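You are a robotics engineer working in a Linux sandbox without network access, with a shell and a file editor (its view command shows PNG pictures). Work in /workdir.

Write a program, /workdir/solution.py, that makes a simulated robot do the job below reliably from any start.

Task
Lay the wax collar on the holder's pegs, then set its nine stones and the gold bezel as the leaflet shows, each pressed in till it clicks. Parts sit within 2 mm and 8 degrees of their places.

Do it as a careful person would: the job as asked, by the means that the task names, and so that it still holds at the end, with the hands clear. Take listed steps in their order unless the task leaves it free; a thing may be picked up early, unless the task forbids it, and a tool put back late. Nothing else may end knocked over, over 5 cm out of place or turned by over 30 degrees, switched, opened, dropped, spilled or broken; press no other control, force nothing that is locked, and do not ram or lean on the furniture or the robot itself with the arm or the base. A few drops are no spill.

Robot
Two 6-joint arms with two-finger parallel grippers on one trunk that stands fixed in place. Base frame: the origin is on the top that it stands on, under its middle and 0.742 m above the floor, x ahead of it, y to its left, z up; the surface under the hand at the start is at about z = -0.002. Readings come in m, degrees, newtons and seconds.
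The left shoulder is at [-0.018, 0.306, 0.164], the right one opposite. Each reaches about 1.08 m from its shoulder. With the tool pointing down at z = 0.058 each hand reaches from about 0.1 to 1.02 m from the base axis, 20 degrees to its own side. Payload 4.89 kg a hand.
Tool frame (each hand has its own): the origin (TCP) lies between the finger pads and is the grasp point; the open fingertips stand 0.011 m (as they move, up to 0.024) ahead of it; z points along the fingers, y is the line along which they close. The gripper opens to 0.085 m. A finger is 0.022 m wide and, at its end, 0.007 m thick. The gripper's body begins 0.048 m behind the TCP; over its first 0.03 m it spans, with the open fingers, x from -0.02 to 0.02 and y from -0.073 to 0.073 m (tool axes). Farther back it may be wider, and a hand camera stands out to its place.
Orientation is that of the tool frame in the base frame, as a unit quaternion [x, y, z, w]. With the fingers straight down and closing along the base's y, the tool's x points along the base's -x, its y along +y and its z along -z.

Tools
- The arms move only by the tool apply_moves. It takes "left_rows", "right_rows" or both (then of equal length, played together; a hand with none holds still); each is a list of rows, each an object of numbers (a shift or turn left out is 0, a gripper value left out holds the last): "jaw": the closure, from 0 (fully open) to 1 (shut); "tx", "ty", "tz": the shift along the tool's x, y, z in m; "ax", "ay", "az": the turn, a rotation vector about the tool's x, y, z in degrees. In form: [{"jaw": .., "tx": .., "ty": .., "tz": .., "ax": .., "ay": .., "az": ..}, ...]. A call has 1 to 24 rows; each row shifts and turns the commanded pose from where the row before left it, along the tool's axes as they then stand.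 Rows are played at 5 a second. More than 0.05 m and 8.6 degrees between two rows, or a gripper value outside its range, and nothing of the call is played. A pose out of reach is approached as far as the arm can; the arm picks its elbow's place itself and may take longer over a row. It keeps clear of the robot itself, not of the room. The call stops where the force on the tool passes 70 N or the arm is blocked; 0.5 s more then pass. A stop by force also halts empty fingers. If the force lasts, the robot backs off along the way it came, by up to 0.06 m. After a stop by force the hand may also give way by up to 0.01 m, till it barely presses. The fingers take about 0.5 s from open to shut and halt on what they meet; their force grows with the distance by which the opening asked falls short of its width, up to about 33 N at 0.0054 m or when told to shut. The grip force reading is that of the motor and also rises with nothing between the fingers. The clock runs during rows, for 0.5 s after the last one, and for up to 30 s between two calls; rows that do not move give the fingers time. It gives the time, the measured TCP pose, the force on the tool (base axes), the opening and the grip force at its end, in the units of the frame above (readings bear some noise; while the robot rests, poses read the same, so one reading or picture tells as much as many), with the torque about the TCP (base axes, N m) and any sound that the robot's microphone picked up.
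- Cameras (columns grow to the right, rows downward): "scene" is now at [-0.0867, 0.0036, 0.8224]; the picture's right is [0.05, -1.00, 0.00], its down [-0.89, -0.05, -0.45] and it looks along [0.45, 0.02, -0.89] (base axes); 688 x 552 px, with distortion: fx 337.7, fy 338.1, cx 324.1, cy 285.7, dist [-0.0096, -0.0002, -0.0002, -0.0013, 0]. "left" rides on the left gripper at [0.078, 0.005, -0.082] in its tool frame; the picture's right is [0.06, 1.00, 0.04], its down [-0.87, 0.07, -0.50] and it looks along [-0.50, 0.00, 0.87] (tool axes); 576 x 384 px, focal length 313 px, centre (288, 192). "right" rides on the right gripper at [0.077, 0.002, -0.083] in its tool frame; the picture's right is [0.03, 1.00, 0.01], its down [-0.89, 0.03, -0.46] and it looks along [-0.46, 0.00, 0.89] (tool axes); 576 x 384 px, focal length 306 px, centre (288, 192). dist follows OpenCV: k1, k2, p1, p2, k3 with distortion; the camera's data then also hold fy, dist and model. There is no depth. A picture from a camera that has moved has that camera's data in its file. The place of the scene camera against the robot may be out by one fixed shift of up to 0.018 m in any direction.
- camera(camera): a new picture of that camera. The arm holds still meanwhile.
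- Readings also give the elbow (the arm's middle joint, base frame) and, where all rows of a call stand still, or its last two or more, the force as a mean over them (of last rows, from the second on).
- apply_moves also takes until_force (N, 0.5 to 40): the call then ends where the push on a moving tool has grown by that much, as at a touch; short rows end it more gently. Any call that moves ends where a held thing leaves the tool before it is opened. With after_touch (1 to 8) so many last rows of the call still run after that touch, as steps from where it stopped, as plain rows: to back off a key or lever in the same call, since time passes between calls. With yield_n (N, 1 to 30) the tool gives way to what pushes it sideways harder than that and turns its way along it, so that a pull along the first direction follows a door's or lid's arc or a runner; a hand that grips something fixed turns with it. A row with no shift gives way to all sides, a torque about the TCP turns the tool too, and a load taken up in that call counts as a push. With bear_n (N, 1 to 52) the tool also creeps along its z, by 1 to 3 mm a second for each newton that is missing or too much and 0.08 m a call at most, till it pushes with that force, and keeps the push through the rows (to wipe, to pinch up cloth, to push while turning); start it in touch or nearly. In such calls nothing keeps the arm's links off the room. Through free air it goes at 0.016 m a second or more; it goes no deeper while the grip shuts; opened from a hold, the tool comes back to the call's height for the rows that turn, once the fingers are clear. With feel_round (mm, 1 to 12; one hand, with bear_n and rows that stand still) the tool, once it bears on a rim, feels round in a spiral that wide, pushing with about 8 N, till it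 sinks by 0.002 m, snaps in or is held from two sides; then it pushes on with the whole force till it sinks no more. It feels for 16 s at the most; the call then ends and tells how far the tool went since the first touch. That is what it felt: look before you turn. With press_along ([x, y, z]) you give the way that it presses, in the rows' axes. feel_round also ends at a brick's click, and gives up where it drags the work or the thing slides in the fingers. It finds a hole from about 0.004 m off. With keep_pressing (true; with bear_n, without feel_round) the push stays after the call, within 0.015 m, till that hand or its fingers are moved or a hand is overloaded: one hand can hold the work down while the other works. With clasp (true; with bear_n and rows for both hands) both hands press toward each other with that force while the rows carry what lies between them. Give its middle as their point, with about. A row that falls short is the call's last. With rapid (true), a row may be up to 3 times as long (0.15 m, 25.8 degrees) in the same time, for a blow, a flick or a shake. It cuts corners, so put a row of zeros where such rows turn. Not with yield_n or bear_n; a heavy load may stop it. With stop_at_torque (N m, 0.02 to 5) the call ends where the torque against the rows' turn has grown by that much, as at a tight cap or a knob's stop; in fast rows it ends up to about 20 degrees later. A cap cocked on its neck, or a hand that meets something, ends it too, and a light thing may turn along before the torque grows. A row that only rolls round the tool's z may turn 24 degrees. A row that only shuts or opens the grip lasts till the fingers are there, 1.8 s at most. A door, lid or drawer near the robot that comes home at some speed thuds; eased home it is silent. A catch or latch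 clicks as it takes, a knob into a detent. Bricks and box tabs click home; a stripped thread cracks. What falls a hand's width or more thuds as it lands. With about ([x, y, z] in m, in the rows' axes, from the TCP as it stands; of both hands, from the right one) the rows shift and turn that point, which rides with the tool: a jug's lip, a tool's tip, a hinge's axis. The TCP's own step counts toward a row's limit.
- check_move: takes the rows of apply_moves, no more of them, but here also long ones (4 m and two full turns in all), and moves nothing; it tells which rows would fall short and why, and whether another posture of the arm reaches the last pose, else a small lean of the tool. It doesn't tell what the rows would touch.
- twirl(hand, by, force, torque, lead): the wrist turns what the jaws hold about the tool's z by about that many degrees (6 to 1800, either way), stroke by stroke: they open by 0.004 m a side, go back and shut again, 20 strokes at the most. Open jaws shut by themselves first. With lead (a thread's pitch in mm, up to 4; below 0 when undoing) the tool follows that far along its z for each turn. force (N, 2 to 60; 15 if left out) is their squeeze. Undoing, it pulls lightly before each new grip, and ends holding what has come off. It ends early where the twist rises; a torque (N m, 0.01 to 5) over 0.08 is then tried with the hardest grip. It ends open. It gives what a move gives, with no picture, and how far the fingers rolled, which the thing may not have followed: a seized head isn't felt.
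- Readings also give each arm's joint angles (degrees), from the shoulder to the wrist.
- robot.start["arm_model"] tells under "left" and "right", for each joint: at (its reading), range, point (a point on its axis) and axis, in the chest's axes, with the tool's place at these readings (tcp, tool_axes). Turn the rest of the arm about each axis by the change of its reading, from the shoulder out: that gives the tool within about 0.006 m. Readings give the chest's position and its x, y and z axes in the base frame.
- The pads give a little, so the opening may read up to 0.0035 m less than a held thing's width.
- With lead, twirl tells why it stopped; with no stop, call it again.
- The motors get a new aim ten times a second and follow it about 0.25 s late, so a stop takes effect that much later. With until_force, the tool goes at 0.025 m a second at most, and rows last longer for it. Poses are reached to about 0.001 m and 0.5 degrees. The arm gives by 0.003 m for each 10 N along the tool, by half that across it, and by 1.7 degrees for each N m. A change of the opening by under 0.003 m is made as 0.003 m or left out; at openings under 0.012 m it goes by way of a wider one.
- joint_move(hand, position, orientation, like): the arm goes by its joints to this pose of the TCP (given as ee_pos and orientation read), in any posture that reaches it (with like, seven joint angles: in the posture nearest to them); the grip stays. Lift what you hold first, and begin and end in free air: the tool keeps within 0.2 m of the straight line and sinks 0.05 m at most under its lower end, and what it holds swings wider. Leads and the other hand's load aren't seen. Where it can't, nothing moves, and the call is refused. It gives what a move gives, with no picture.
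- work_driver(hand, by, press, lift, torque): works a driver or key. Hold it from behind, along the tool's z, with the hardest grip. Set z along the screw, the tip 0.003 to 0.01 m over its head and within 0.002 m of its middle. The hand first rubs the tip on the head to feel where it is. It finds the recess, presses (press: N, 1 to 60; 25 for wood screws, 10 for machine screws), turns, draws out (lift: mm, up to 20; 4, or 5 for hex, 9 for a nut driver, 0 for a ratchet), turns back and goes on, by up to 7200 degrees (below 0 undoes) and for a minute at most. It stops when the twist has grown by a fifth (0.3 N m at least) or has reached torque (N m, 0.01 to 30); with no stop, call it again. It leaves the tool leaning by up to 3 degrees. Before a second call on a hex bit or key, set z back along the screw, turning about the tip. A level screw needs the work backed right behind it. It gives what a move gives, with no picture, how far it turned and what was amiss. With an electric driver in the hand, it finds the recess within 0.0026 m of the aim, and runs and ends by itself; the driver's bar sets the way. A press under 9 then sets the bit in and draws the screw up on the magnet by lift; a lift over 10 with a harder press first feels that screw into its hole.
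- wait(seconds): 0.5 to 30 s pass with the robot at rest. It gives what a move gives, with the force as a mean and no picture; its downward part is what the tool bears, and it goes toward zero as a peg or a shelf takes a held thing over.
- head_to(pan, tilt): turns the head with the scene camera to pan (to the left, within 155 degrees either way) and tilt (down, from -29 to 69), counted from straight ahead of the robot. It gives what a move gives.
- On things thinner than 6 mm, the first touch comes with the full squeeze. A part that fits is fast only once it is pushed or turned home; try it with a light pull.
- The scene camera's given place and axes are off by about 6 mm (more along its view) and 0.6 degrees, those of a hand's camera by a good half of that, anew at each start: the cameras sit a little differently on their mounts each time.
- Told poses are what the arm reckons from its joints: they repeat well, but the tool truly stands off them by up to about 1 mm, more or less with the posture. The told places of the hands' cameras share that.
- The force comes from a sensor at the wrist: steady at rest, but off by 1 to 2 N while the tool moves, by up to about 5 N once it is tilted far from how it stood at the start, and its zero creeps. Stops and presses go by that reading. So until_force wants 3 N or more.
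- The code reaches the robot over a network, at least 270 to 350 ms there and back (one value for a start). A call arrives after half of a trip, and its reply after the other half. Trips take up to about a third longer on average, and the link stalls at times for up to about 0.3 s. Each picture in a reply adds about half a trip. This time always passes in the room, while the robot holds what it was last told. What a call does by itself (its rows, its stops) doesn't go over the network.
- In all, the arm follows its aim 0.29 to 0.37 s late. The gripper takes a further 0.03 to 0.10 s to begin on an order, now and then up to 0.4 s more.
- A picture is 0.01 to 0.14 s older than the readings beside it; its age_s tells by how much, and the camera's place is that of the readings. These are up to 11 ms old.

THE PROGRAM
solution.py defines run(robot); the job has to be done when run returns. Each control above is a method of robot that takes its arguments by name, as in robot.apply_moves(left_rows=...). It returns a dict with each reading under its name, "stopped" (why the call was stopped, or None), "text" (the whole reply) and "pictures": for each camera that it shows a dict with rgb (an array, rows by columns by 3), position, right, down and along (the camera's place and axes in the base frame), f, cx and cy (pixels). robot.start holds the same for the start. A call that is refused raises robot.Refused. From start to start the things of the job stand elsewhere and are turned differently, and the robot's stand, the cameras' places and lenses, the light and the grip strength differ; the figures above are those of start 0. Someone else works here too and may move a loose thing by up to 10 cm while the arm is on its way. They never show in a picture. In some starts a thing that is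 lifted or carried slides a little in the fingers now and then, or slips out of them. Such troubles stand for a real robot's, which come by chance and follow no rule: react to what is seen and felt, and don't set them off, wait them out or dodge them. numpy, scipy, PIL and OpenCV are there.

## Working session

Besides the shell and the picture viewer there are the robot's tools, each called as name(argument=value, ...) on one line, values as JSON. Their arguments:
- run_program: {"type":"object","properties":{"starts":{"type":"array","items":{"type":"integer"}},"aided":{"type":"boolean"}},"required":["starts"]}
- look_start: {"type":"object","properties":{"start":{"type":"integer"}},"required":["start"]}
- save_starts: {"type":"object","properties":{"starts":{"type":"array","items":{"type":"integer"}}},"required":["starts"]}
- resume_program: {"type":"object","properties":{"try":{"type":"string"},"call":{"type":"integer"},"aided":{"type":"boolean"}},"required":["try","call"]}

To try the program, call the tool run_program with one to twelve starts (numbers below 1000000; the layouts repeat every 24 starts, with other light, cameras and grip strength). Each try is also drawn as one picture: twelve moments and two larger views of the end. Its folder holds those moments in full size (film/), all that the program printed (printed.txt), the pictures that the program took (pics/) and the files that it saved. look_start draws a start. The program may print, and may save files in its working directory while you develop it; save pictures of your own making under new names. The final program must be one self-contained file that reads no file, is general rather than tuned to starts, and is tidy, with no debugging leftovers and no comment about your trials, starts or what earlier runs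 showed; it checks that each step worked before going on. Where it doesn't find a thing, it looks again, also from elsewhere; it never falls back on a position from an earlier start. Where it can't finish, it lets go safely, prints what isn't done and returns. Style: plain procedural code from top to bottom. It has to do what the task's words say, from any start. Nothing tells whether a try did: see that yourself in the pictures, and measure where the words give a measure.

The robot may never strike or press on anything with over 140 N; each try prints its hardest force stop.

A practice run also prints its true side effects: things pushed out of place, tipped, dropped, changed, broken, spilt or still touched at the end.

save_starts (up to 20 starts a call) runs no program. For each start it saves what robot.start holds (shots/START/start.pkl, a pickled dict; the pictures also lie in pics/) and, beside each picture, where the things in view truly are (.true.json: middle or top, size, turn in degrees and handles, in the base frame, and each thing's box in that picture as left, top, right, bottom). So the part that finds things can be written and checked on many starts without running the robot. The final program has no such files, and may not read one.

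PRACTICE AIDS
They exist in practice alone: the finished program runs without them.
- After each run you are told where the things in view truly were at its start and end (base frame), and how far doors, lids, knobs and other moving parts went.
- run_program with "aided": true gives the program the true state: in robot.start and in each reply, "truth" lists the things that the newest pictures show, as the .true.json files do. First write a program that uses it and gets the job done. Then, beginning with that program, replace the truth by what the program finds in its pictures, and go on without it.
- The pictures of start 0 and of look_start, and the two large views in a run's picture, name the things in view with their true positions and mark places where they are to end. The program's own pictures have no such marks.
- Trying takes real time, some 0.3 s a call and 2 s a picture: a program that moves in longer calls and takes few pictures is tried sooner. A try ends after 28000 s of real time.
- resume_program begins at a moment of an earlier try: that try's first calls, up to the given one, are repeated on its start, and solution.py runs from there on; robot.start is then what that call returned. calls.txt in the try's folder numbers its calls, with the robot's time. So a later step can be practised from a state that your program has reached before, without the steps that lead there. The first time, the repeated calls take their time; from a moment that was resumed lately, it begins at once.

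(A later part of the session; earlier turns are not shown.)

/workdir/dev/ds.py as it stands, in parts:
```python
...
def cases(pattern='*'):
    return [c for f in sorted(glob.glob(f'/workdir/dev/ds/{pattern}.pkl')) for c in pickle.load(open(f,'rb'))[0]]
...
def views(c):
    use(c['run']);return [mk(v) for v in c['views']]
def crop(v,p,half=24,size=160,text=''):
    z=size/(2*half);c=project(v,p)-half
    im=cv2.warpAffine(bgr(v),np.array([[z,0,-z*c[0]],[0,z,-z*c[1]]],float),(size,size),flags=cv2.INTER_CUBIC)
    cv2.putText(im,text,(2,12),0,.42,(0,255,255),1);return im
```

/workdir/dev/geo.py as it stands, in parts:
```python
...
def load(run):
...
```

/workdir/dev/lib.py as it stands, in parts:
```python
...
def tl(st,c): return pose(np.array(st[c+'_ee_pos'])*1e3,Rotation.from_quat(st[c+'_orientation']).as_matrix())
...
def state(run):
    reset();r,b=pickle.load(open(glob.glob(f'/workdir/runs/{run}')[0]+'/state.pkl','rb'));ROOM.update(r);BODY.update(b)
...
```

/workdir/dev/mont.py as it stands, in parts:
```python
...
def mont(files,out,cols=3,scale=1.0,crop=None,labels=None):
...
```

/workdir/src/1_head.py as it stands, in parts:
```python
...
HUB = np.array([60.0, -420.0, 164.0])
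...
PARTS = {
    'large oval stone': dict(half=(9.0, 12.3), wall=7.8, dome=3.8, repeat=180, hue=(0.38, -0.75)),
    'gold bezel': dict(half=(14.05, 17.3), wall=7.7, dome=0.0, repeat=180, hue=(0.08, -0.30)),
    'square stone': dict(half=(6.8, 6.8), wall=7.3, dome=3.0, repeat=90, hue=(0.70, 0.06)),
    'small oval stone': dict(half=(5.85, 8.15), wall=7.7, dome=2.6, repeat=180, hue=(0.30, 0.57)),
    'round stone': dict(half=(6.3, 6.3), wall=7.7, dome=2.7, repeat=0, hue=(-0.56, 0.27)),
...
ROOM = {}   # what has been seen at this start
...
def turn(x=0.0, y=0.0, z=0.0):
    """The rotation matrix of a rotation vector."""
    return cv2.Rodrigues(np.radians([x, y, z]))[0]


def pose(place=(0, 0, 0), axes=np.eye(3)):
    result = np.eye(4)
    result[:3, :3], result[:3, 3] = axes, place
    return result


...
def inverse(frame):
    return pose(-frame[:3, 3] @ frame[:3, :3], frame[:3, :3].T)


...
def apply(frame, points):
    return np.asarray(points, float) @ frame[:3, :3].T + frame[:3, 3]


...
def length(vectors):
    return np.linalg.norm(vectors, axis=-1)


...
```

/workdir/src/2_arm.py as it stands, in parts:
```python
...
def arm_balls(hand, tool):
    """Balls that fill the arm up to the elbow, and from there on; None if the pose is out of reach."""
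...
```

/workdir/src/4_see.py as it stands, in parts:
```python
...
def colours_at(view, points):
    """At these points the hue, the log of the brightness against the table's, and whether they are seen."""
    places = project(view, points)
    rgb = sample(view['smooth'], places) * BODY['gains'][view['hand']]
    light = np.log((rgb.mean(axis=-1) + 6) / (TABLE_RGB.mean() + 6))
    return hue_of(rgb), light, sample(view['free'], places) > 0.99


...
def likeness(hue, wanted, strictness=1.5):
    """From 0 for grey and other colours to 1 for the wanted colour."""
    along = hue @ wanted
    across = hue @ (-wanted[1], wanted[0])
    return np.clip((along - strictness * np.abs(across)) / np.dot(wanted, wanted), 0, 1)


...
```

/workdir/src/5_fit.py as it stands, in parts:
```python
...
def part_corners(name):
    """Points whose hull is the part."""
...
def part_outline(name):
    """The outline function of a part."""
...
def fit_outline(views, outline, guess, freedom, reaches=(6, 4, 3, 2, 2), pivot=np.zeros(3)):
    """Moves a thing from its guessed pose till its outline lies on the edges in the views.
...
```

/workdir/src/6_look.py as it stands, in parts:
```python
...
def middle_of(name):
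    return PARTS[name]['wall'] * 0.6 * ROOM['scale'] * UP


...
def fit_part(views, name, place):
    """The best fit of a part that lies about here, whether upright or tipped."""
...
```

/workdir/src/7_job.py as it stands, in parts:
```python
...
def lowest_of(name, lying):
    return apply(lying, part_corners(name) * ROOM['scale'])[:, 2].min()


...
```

resume_program(try="034_start23", call=535, aided=true)

```text
start 23: the program ran to its end; ended at 1157 s after 80 calls; force stops 0; side effects: none; picture: runs/035_start23/film.png
truly, at the start (base frame, m): wax collar model middle [0.299, 0.372, 0.016], turned -85.0 degrees; large oval stone middle [0.218, 0.173, 0.005], turned -139.0 degrees; square stone middle [0.338, -0.099, 0.01], turned -31.0 degrees; square stone middle [0.23, 0.099, 0.005], turned 10.0 degrees; small oval stone middle [0.474, 0.102, 0.005], turned 79.0 degrees; small oval stone middle [0.394, -0.099, 0.01], turned 84.0 degrees; round stone middle [0.122, -0.142, 0.005], turned 160.0 degrees; round stone middle [0.19, -0.268, 0.005], turned 90.0 degrees; small round stone middle [0.372, -0.166, 0.01], turned -38.0 degrees; small round stone middle [0.323, -0.332, 0.005], turned -143.0 degrees; beaded bezel middle [0.449, -0.219, 0.003], turned 103.0 degrees; leaflet middle [0.598, 0.14, 0.127], turned -96.0 degrees; shellac jar middle [0.616, -0.327, 0.05], turned -123.0 degrees; model rest middle [0.295, 0.375, 0.006], turned -90.0 degrees; stone paper carton middle [0.677, 0.57, 0.036], turned -126.0 degrees
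truly, at the end (base frame, m): wax collar model middle [0.323, 0.088, 0.03], turned -95.0 degrees; large oval stone middle [0.292, 0.091, 0.037], turned -96.0 degrees; square stone middle [0.295, 0.06, 0.036], turned -95.0 degrees; square stone middle [0.3, 0.12, 0.036], turned -5.0 degrees; small oval stone middle [0.305, 0.037, 0.036], turned 84.0 degrees; small oval stone middle [0.315, 0.142, 0.036], turned 84.0 degrees; round stone middle [0.333, 0.157, 0.036], turned 85.0 degrees; round stone middle [0.321, 0.018, 0.036], turned -47.0 degrees; small round stone middle [0.397, -0.193, 0.011], turned 135.0 degrees; small round stone middle [0.323, -0.332, 0.005], turned -143.0 degrees; beaded bezel middle [0.292, 0.091, 0.035], turned 85.0 degrees; stone sorting board middle [0.325, -0.164, 0.002], turned -98.0 degrees; shellac jar middle [0.616, -0.327, 0.05], turned -123.0 degrees; leaflet middle [0.598, 0.14, 0.127], turned -96.0 degrees
two 34.0 (11.2, 20.5) (19.2, 0.1, True) [ 7. -6.] 10.0 0
one 33.4  (10.8, 85.2, False) [ 0. -1.] 10.0 0
one 35.0  (0.0, 76.2, False) [ 10. -10.] 10.0 0
two 33.7 (10.8, 41.1) (10.8, 84.7, False) [0. 0.] 10.0 0
one 32.7  (10.8, 85.7, False) [0. 0.] 10.0 0
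one 33.6  (10.8, 85.8, False) [0. 0.] 10.0 0
two 33.8 (10.8, 13.1) (10.8, 76.3, False) [0. 0.] 10.0 0
one 33.3  (10.8, 85.5, False) [0. 0.] 10.0 0
one 33.8  (10.8, 85.7, False) [0. 0.] 10.0 0
two 35.2 (8.8, 0.1) (0.0, 68.7, False) [  9. -10.] 11.0 90
calls 81 pictures 10 snaps 0 clock 1156.4 cpu 0
```

```bash
cd /workdir/dev && cat > p2.py <<'EOF'
from ds import *
from multiprocessing import Pool
def one(c):
    V=views(c);name=c['name'];f=fit_part(V,name,c['spot'])
    P=apply(f['pose'],(part_corners(name)[40:160]*(0.7,0.7,0.85) if PARTS[name]['dome'] else part_corners(name)[40:80]*(.91,.91,.9))*ROOM['scale'])
    col=[]
    for v in V:
        h,l,s=colours_at(v,P);col.append(np.r_[np.median(h,0),np.median(l)])
    return dict(run=c['run'],n=c['n'],name=name,pos=c['dist']<12,true=c['true'],fit=f,col=np.array(col),hz=apply(inverse(ROOM['holder']['right']),apply(f['pose'],middle_of(name))),low=lowest_of(name,f['pose'])-ROOM['table'])
if __name__=='__main__':
    cv2.setNumThreads(1)
    C=[c for c in cases() if c['fitted'] and len(c['views'])>1 and not(c['run']=='034_start19' and c['n']>1060)]
    R=Pool(2).map(one,C,chunksize=20);pickle.dump(R,open('p2.pkl','wb'));print(len(R))
EOF
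export OMP_NUM_THREADS=1 OPENBLAS_NUM_THREADS=1; time python p2.py; cat > t9.py <<'EOF'
from ds import *
R=pickle.load(open('p2.pkl','rb'));C={(c['run'],c['n']):c for c in cases()}
for name in PARTS:
    S=[r for r in R if r['name']==name and r['pos'] and r['fit']['match']>.5]
    f=(lambda col:likeness(col[:,:2],PARTS[name]['hue'],1.0).mean()) if PARTS[name]['hue'] else (lambda col:length(col[:,:2]).max())
    print(name,len(S),np.percentile([f(r['col']) for r in S],[0,3,10,50,90,97,100]),'neg',[(round(r['fit']['match'],2).item(),round(float(f(r['col'])),2)) for r in R if r['name']==name and not r['pos'] and r['fit']['match']>.5 and (PARTS[name]['hue'] or f(r['col'])<.3)])
print(np.percentile(np.vstack([r['col'] for r in S]),[0,3,50,97,100],axis=0))
print('weak positives',[(r['run'][9:],r['n'],r['name'][:7],r['true']['tilt'],round(r['fit']['match'],2).item()) for r in R if r['pos'] and r['fit']['match']<.62])
EOF
python t9.py
```

```text
multiprocessing.pool.RemoteTraceback: 
"""
Traceback (most recent call last):
  File "/workdir/dev/p2.py", line 8, in one
    h,l,s=colours_at(v,P);col.append(np.r_[np.median(h,0),np.median(l)])
          ~~~~~~~~~~^^^^^
  File "/workdir/src/4_see.py", line 69, in colours_at
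    rgb = sample(view['smooth'], places) * BODY['gains'][view['hand']]
          ~~~~~~^^^^^^^^^^^^^^^^^^^^^^^^
  File "/workdir/src/4_see.py", line 36, in sample
    grid = np.asarray(places, np.float32).reshape(len(places), -1, 2)
ValueError: cannot reshape array of size 0 into shape (0,newaxis,2)
"""

The above exception was the direct cause of the following exception:

Traceback (most recent call last):
  File "/workdir/dev/p2.py", line 13, in <module>
    R=Pool(2).map(one,C,chunksize=20);pickle.dump(R,open('p2.pkl','wb'));print(len(R))
ValueError: cannot reshape array of size 0 into shape (0,newaxis,2)

real	1m27.477s
user	2m48.567s
sys	0m3.161s
Traceback (most recent call last):
  File "/workdir/dev/t9.py", line 2, in <module>
    R=pickle.load(open('p2.pkl','rb'));C={(c['run'],c['n']):c for c in cases()}
                  ~~~~^^^^^^^^^^^^^^^
FileNotFoundError: [Errno 2] No such file or directory: 'p2.pkl'
```

```bash
cd /workdir/dev && sed -i 's/part_corners(name)\[40:160\]/np.vstack(np.split(part_corners(name),5)[1:4])/' p2.py; export OMP_NUM_THREADS=1 OPENBLAS_NUM_THREADS=1; python p2.py;python t9.py
```

```text
717
large oval stone 45 [0.54 0.6  0.77 1.   1.   1.   1.  ] neg [(0.9, 1.0), (0.88, 1.0), (0.89, 1.0), (0.96, 1.0), (0.9, 1.0), (0.82, 0.94)]
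gold bezel 46 [0.57 0.58 0.85 1.   1.   1.   1.  ] neg [(0.93, 1.0), (0.89, 0.96), (0.81, 1.0), (0.84, 1.0), (0.7, 1.0), (0.73, 1.0), (0.72, 0.88), (0.87, 1.0), (0.84, 1.0), (0.78, 0.98), (0.86, 1.0)]
square stone 81 [0.8  0.83 0.93 1.   1.   1.   1.  ] neg [(0.96, 1.0), (0.95, 1.0), (0.97, 1.0), (0.93, 1.0), (0.91, 1.0), (0.91, 1.0), (0.93, 1.0), (0.92, 1.0), (0.92, 1.0), (0.92, 1.0), (0.93, 1.0), (0.99, 1.0), (0.98, 1.0), (0.96, 1.0), (0.87, 0.91), (0.97, 0.9), (0.99, 1.0), (0.83, 0.63), (0.9, 1.0), (0.91, 0.96), (0.89, 0.99), (0.9, 1.0), (0.85, 1.0), (0.66, 1.0), (0.72, 1.0), (0.71, 0.9), (0.84, 1.0), (0.9, 0.78), (0.92, 0.98), (0.8, 0.96), (0.92, 1.0), (0.9, 0.89), (0.9, 1.0), (0.91, 1.0), (0.74, 1.0), (0.7, 1.0)]
small oval stone 71 [0.68 0.85 0.95 1.   1.   1.   1.  ] neg [(0.9, 1.0), (0.55, 0.89), (0.62, 0.75), (0.73, 1.0), (0.55, 0.67), (0.63, 0.75), (0.69, 1.0), (0.59, 0.87), (0.62, 0.75), (0.71, 1.0), (0.93, 1.0), (0.97, 1.0), (0.74, 0.67), (0.85, 0.67), (0.7, 0.74), (0.76, 0.92), (0.8, 0.87), (0.82, 0.89), (0.83, 1.0), (0.84, 1.0), (0.95, 1.0), (0.81, 0.98), (0.95, 1.0)]
round stone 85 [0.38 0.63 0.8  1.   1.   1.   1.  ] neg [(0.93, 1.0), (0.9, 1.0), (0.89, 1.0), (0.93, 0.88), (0.85, 1.0)]
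small round stone 70 [0.02 0.03 0.05 0.07 0.12 0.16 0.17] neg [(0.91, 0.05), (0.81, 0.06), (0.92, 0.08), (0.95, 0.05)]
[[-0.06 -0.14 -0.65]
 [-0.05 -0.13 -0.46]
 [-0.   -0.04  0.22]
 [ 0.09  0.04  0.71]
 [ 0.11  0.06  0.92]]
weak positives [('22', 171, 'gold be', 0, 0.33), ('13', 1227, 'large o', 0, 0.47), ('19', 966, 'round s', 180, 0.6), ('19', 1060, 'round s', 180, 0.61), ('21', 1178, 'small r', 43, 0.58), ('21', 1198, 'small r', 43, 0.47), ('4', 224, 'square ', 0, 0.59), ('4', 991, 'round s', 141, 0.52)]
```

```bash
cd /workdir/dev && cat > t9.py <<'EOF'
from ds import *
ims=[]
for run,ns in (('034_start4',[991]),('034_start17',[619,631,643]),('034_start21',[1178]),('034_start19',[485,500]),('034_start13',[1025,1130]),('034_start18',[530,545])):
    C=cases(run)
    for n in ns:
        c=min(C,key=lambda c:abs(c['n']-n))
        for v in views(c)[:3]: ims.append(crop(v,c['spot'],50,196,'%s %d'%(c['run'][9:],c['n'])))
mont(ims,'../view/a.png',8,1)
EOF
python t9.py
```

```text
(no output)
```

View /workdir/view/a.png

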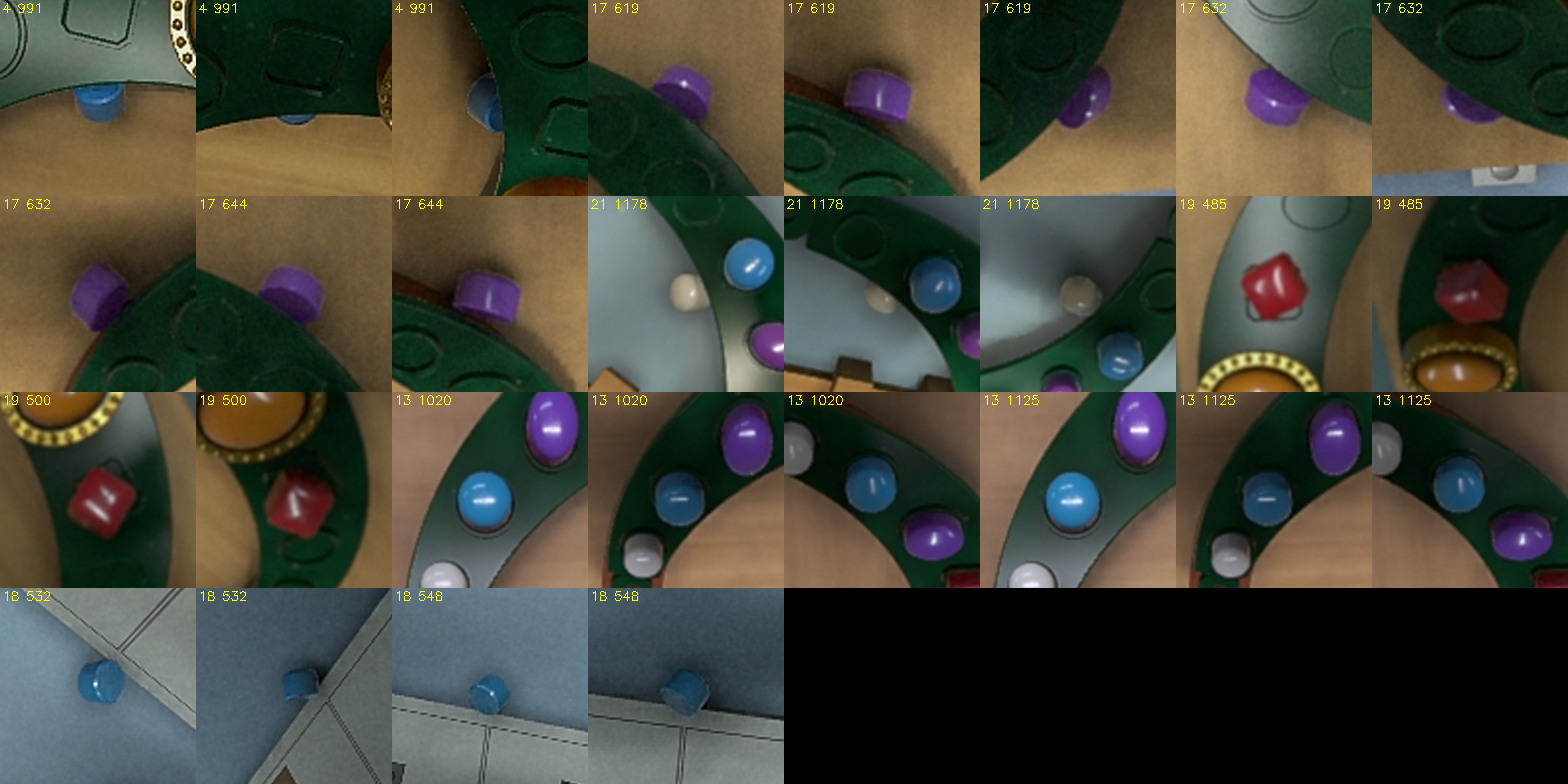

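```bash
cd /workdir/dev && cat > t9.py <<'EOF'
from ds import *
state('034_start17');L=pickle.load(open('../runs/034_start17/log.pkl','rb'))
for i in (821,822,823):
    T=tl(L[i][2],'left');u,l=arm_balls('left',T);print(L[i][2]['left_elbow'],l[0],l[9],T[:3,3],L[i][2]['left_joint angles'])
print(L[823][2]['text'][-300:])
print({t['name']:(t['centre'],t['size'],t.get('foot_top_z')) for l in L[:800] if isinstance(l[2],dict) for t in l[2].get('truth') or [] if 'rest' in t['name'] or 'board' in t['name']})
_pc=part_corners
for c in cases():
    if c['fitted'] and c['dist']<12 and np.abs((c['spot']-HUB)[:2]).max()<108 and (c['run']!='034_start4' or c['n'] in(197,208,220)):
        V=views(c);out=[]
        for hid in (0,2,4,5,6,7,7.7):
            import lib;lib.part_corners=lambda n:np.maximum(_pc(n),(-99,-99,hid))
            o=lib.part_outline(c['name']);f=max((fit_outline(V,o,pose(c['spot'],turn(z=y))@pose(-middle_of(c['name'])),(3,3,4,0,0,30*bool(PARTS[c['name']]['repeat'])),(8,6,4,3,2,2),middle_of(c['name'])) for y in (0,30,60)),key=lambda f:f['match'])
            out.append('%.2f %.1f'%(f['match'],f['pose'][2,3]-ROOM['table']))
        print(c['run'],c['name'],c['spot'][:2],round(ROOM['table'],1),out)
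EOF
python t9.py
```

```text
[0.2379, 0.2779, 0.5232] [238.21 277.78 522.73  38.  ] [215.73 294.62 131.74  38.  ] [397.6 189.4  87.2] [36.9, 32.3, 0.0, 151.7, 233.9, 128.9, -151.9]
[0.3061, 0.227, 0.4518] [305.52 227.14 452.44  38.  ] [215.8  294.42  76.82  38.  ] [397.6 189.4  32.2] [36.9, 47.3, 0.0, 149.4, 246.6, 128.9, -151.9]
[0.293, 0.2349, 0.4681] [292.83 235.39 467.95  38.  ] [216.15 293.3   87.91  38.  ] [397.8 188.4  44.4] [37.1, 44.4, 0.0, 149.8, 244.4, 129.1, -151.8]
 [0.0001, 0.0002, 0.164]
chest axes: [[1.0, 0.0, 0.0], [0.0, 1.0, 0.0], [0.0, 0.0, 1.0]]
hardest press of base, trunk or arm so far: 102 N
stops so far: 3, the hardest at 76 N
stopped in row 5 (left hand): the arm was blocked (forearm on something outside); the commanded pose is now the measured one
{'stone sorting board': ([0.44, -0.267, -0.001], [0.196, 0.148, 0.006], [-0.004, 0.002]), 'model rest': ([0.244, 0.338, 0.003], [0.152, 0.097, 0.013], [-0.004, 0.009])}
028_start12 round stone [ 148. -334.] -6.9 ['0.75 -0.7', '0.76 -0.7', '0.76 -0.7', '0.73 -0.2', '0.81 -0.2', '0.95 -0.6', '0.98 -0.7']
028_start8 small round stone [ 157. -361.] -5.1 ['0.98 6.6', '0.92 6.3', '0.81 6.6', '0.81 6.6', '0.82 6.9', '0.91 7.0', '0.97 6.8']
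034_start4 square stone [ 143. -347.] -7.4 ['0.63 0.2', '0.69 0.2', '0.72 0.2', '0.75 0.2', '0.78 0.6', '0.93 0.5', '0.96 0.2']
034_start4 square stone [ 137.77 -346.96] -7.4 ['0.61 -8.1', '0.65 -5.9', '0.67 -4.0', '0.71 -3.9', '0.83 -3.5', '0.96 -2.3', '0.97 -1.0']
```

```bash
cd /workdir/src && wc -l *.py && cat 1_head.py 2_arm.py
```

```text
  128 1_head.py
  134 2_arm.py
  128 3_move.py
  267 4_see.py
  157 5_fit.py
  214 6_look.py
  435 7_job.py
 1463 total
"""Lays the wax collar on the holder's pegs, then sets its nine stones and the gold bezel.

Lengths are in mm and angles in degrees. A pose is a 4 x 4 matrix in the base frame.
One hand works at a time, while the other is parked high up.
"""
from itertools import islice, product

import cv2
import numpy as np
from scipy import ndimage
from scipy.spatial.transform import Rotation

# The robot. The left arm is the mirror image of the right one.
SIDE = {'left': -1, 'right': 1}
OTHER = {'left': 'right', 'right': 'left'}
HUB = np.array([60.0, -420.0, 164.0])
UPPER_ARM, FOREARM, WRIST_ASIDE, WRIST_OUT, HAND_LENGTH = 425.0, 392.0, 134.0, 100.0, 242.0
PARKED = np.array([55.0, 260.0, 700.0, 0.0, 0.0, 55.0])
FULL_OPENING = 85.3
UP = np.array([0.0, 0.0, 1.0])
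CARRY_HEIGHT = 90.0
OWN_WIDTH = 530.0

# The work at its usual size; all of it is scaled together by the size that the holder is seen to have.
# Holder and collar have their origin at the arc's centre, on their top face, and y toward the open side.
ARC_RADIUS = 88.5
BED_INNER, BED_OUTER, BED_ANGLE, BED_HEIGHT = 78.4, 98.45, 86.0, 10.5
BOARD_MIDDLE, BOARD_HALF, BOARD_HEIGHT, BOARD_ROUNDING = np.array([0, -53.4]), np.array([111.6, 62.8]), 16.8, 3.0
TAB_MIDDLE, TAB_HALF = (122.0, -65.5), 13.0
PEGS = np.array([[-87.43, -13.7, 0.0], [87.43, -13.7, 0.0]])
COLLAR_THICKNESS, COLLAR_ROUNDING, COLLAR_ANGLE, EYELET_RADIUS, RIM_HEIGHT = 3.9, 0.8, 75.0, 6.8, 3.3

# A part has its origin under its middle. 'repeat' is the turn after which it looks the same (0: round).
PARTS = {
    'large oval stone': dict(half=(9.0, 12.3), wall=7.8, dome=3.8, repeat=180, hue=(0.38, -0.75)),
    'gold bezel': dict(half=(14.05, 17.3), wall=7.7, dome=0.0, repeat=180, hue=(0.08, -0.30)),
    'square stone': dict(half=(6.8, 6.8), wall=7.3, dome=3.0, repeat=90, hue=(0.70, 0.06)),
    'small oval stone': dict(half=(5.85, 8.15), wall=7.7, dome=2.6, repeat=180, hue=(0.30, 0.57)),
    'round stone': dict(half=(6.3, 6.3), wall=7.7, dome=2.7, repeat=0, hue=(-0.56, 0.27)),
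    'small round stone': dict(half=(5.4, 5.4), wall=7.7, dome=2.5, repeat=0, hue=None),
}
BEADS, BEAD_HEIGHT = 24, 0.5

# The leaflet's steps: each part, and the angle of its seat along the collar.
STEPS = [('large oval stone', 0.0), ('gold bezel', 0.0),
         ('square stone', 20.2), ('square stone', -20.2),
         ('small oval stone', 37.45), ('small oval stone', -37.45),
         ('round stone', 53.7), ('round stone', -53.7),
         ('small round stone', 68.8), ('small round stone', -68.8)]

BODY = {}   # the robot, its last reading, and for each hand its aim, load and camera corrections
ROOM = {}   # what has been seen at this start


# ---------------------------------------------------------------- geometry

def turn(x=0.0, y=0.0, z=0.0):
    """The rotation matrix of a rotation vector."""
    return cv2.Rodrigues(np.radians([x, y, z]))[0]


def pose(place=(0, 0, 0), axes=np.eye(3)):
    result = np.eye(4)
    result[:3, :3], result[:3, 3] = axes, place
    return result


def step_pose(step):
    """The pose made of a shift and a rotation vector."""
    return pose(step[:3], turn(*step[3:6]))


def inverse(frame):
    return pose(-frame[:3, 3] @ frame[:3, :3], frame[:3, :3].T)


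def step_between(first, second):
    """The shift and the rotation vector that lead from one pose to another, in the axes of the first."""
    change = inverse(first) @ second
    return np.r_[change[:3, 3], Rotation.from_matrix(change[:3, :3]).as_rotvec(degrees=True)]


def apply(frame, points):
    return np.asarray(points, float) @ frame[:3, :3].T + frame[:3, 3]


def raised(frame, by):
    return pose(by * UP) @ frame


def pointing_down(yaw, pitch=0.0):
    """Tool axes. At yaw 0 the camera is on the robot's side; pitch leans the wrist away from the camera."""
    return turn(z=yaw) @ np.diag([-1.0, 1.0, -1.0]) @ turn(y=pitch)


def yaw_of(frame):
    return np.degrees(np.arctan2(-frame[0, 1], frame[1, 1]))


def tilt_of(frame):
    return np.degrees(np.arccos(np.clip(frame[2, 2], -1, 1)))


def wrapped(angle, period=360.0):
    return (angle + period / 2) % period - period / 2


def length(vectors):
    return np.linalg.norm(vectors, axis=-1)


def unit(vectors):
    return vectors / np.maximum(length(vectors), 1e-9)[..., None]


def radial(angles):
    """The outward directions at these angles along the arc of holder or collar."""
    angles = np.radians(angles)
    return np.stack([np.sin(angles), -np.cos(angles), 0 * angles], axis=-1)


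def straight(first, second, stride=40.0, twist=7.5):
    """The poses along a straight way, without the first."""
    step = step_between(first, second)
    count = int(max(length(step[:3]) / stride, length(step[3:]) / twist)) + 1
    return [first @ step_pose(step * (k + 1) / count) for k in range(count)]


# ---------------------------------------------------------------- where the arms fit

def mirrored(hand, frame):
    flip = np.diag([1.0, SIDE[hand], 1.0, 1.0])
    return flip @ frame @ flip


def posture_of(hand, tool):
    """A tool pose as the arm's swing, the tool's reach and height, and the three angles of the wrist."""
    tool = mirrored(hand, tool)
    x, y, _ = tool[:3, 3] - HAND_LENGTH * tool[:3, 2] - HUB
    swing = np.degrees(np.arctan2(y, x) - np.arcsin(min(1.0, WRIST_ASIDE / np.hypot(x, y))))
    axes = turn(z=-swing) @ tool[:3, :3] @ pointing_down(0)
    nod, lean = np.degrees([np.arctan2(axes[0, 2], axes[2, 2]), np.arcsin(-axes[1, 2])])
    roll = -np.degrees(np.arctan2(axes[1, 0], axes[1, 1]))
    return np.array([swing, (tool[:3, 3] - HUB) @ turn(z=swing)[:, 0], tool[2, 3], nod, lean, roll])


def tool_of(hand, posture):
    swing, reach, height, nod, lean, roll = posture
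    axes = turn(y=nod) @ turn(x=lean) @ pointing_down(-roll)
    place = (reach, WRIST_ASIDE + HAND_LENGTH * axes[1, 2], height - HUB[2])
    return mirrored(hand, pose(HUB, turn(z=swing)) @ pose(place, axes))


def fingertip(opening):
    """How far the fingertips stand ahead of the tool's origin."""
    return 24.0 - 13.0 * (max(opening, 0.0) / 85.0) ** 2.5


def finger_boxes(opening, grow=0.0):
    """Boxes that hold the fingers, each as points on its edges in the tool frame."""
    inner, tip = opening / 2, fingertip(opening)
    sizes = ((11, inner + 7.5, -30, tip), (11, inner + 16, -50, tip - 14),
             (14, inner + 30, -60, tip - 38), (20, 63 + opening / 8.5, -70, tip - 60))
    return [np.array([[x * (half + grow), sign * y, z] for x in (-1, 0, 1)
                      for y in (inner - grow, outer + grow) for z in (back, front + grow)])
            for sign in (1, -1) for half, outer, back, front in sizes]


def balls_along(*links):
    """Rows of x, y, z and radius that fill links given as start, end, radius and count."""
    return np.vstack([np.c_[np.linspace(start, end, count), np.full(count, radius)]
                      for start, end, radius, count in links])


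POLE = balls_along(((0, 0, 10), (0, 0, 40), 50, 2), ((0, 0, 85), (40, 0, 85), 28, 3),
                   ((0, 0, 100), (-120, 0, 760), 28, 20), ((-110, -50, 830), (-110, 50, 830), 50, 3))
HAND = balls_along(((0, 0, -90), (0, 0, -140), 42, 3), ((50, 0, -92), (84, 0, -92), 24, 2))


def arm_balls(hand, tool):
    """Balls that fill the arm up to the elbow, and from there on; None if the pose is out of reach."""
    swing, _, _, nod, _, roll = posture_of(hand, tool)
    out, aside, _ = turn(z=swing).T
    same = mirrored(hand, tool)
    knuckle = same[:3, 3] - HAND_LENGTH * same[:3, 2]
    wrist = knuckle - WRIST_OUT * turn(z=swing) @ turn(y=nod)[:, 0]
    reach, rise = (wrist - HUB) @ out, wrist[2] - HUB[2]
    span = np.hypot(reach, rise)
    if not 135 < span < UPPER_ARM + FOREARM - 4 or abs(roll) > 171 or (knuckle - HUB) @ out < 120:
        return None
    lift = np.arctan2(reach, rise) - np.arccos((span ** 2 + UPPER_ARM ** 2 - FOREARM ** 2) / (2 * span * UPPER_ARM))
    elbow = HUB + UPPER_ARM * (np.sin(lift) * out + np.cos(lift) * UP)
    upper = balls_along((HUB - 150 * UP, HUB, 60, 5), (HUB + 38 * aside, HUB + 158 * aside, 60, 4),
                        (HUB + 138 * aside, elbow + 138 * aside, 50, 11), (elbow + 27 * aside, elbow + 147 * aside, 55, 4))
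    lower = balls_along((elbow + 7 * aside, wrist - 127 * aside, 38, 10), (wrist - 140 * aside, wrist, 40, 5),
                        (wrist, knuckle, 40, 4), (knuckle, knuckle + 70 * same[:3, 2], 40, 3))
    flip = (1, SIDE[hand], 1, 1)
    return upper * flip, np.vstack([lower * flip, np.c_[apply(tool, HAND[:, :3]), HAND[:, 3]]])


def gap_between(first, second):
    return (length(first[:, None, :3] - second[:, :3]) - first[:, 3:] - second[:, 3]).min()


def body_gap(hand, tool, fingers, others):
    """How much farther than the robot demands the arm keeps from itself and from the rest of the robot."""
    balls = arm_balls(hand, tool)
    if balls is None:
        return -np.inf
    upper, lower = balls
    lower = np.vstack([lower, np.c_[apply(tool, fingers), np.zeros(len(fingers))]])
    return min(gap_between(lower[10:15], upper) - 55, gap_between(lower[15:], upper) - 24,
               gap_between(np.vstack([upper, lower]), others))


def rest_of_body(hand, other_tool):
    """The balls of the head's pole and of the other arm, with the room that the robot keeps round them."""
    arm = np.vstack(arm_balls(OTHER[hand], other_tool) or [POLE[:0]])
    return np.vstack([POLE[:5] - (0, 0, 0, 3), POLE[5:] + (0, 0, 0, 18), arm + (0, 0, 0, 36)])


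def box_distance(outside):
    """The distance from a box, given how far points lie outside each pair of its faces."""
    outside = np.stack(outside, axis=-1)
    return length(np.maximum(outside, 0)) + np.minimum(outside.max(axis=-1), 0)


def leaflet_distance(points):
    """The leaflet is a tent; its frame lies at the middle of its near foot, with x pointing into it."""
    x, y, z = np.moveaxis(apply(inverse(ROOM['leaflet']), points), -1, 0)
    ridge = 0.23 * ROOM['leaflet width']
    slope = (np.abs(x - ridge) - ridge) * np.sin(np.radians(70)) + z * np.cos(np.radians(70))
    return box_distance([np.maximum(slope, z - min(2.8 * ridge, 300)), np.abs(y) - ROOM['leaflet width'] / 2])


def wall_distance(points):
    """Walls may stand along the table's far and left edges."""
    x, y, _ = apply(inverse(ROOM['corner']), points).T
    return np.minimum(15 - x, np.maximum(-35 - y, OWN_WIDTH - points[:, 1]))


def holder_distance(points, hand='right'):
    x, y, z = np.moveaxis(apply(inverse(ROOM['holder'][hand]), points) / ROOM['scale'], -1, 0)
    board = box_distance([np.abs(x) - BOARD_HALF[0], np.abs(y - BOARD_MIDDLE[1]) - BOARD_HALF[1], z + BED_HEIGHT])
    bed = box_distance([np.abs(np.hypot(x, y) - ARC_RADIUS) - 10 + y / 11, y + 5, z - COLLAR_THICKNESS])
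    return np.minimum(board, bed) * ROOM['scale']


def room_gap(hand, tool, fingers):
    """How near the arm, with these points in its tool frame, comes to the things round it."""
    upper, lower = arm_balls(hand, tool)
    balls = np.vstack([upper, lower, np.c_[apply(tool, fingers), np.zeros(len(fingers))]])
    points = balls[:, :3]
    distances = [leaflet_distance(points), wall_distance(points)]
    over_table = (lower[:, 2] - lower[:, 3])[:-len(HAND)].min() - ROOM['table'] - 15
    if 'clutter' in ROOM:
        clutter = box_distance([map_value(ROOM['clutter'], points), points[:, 2] - ROOM['table'] - 130])
        clutter[:len(upper)] = np.inf
        distances += [clutter, holder_distance(points, hand)]
    return min((np.min(distances, axis=0) - balls[:, 3]).min(), over_table)
```

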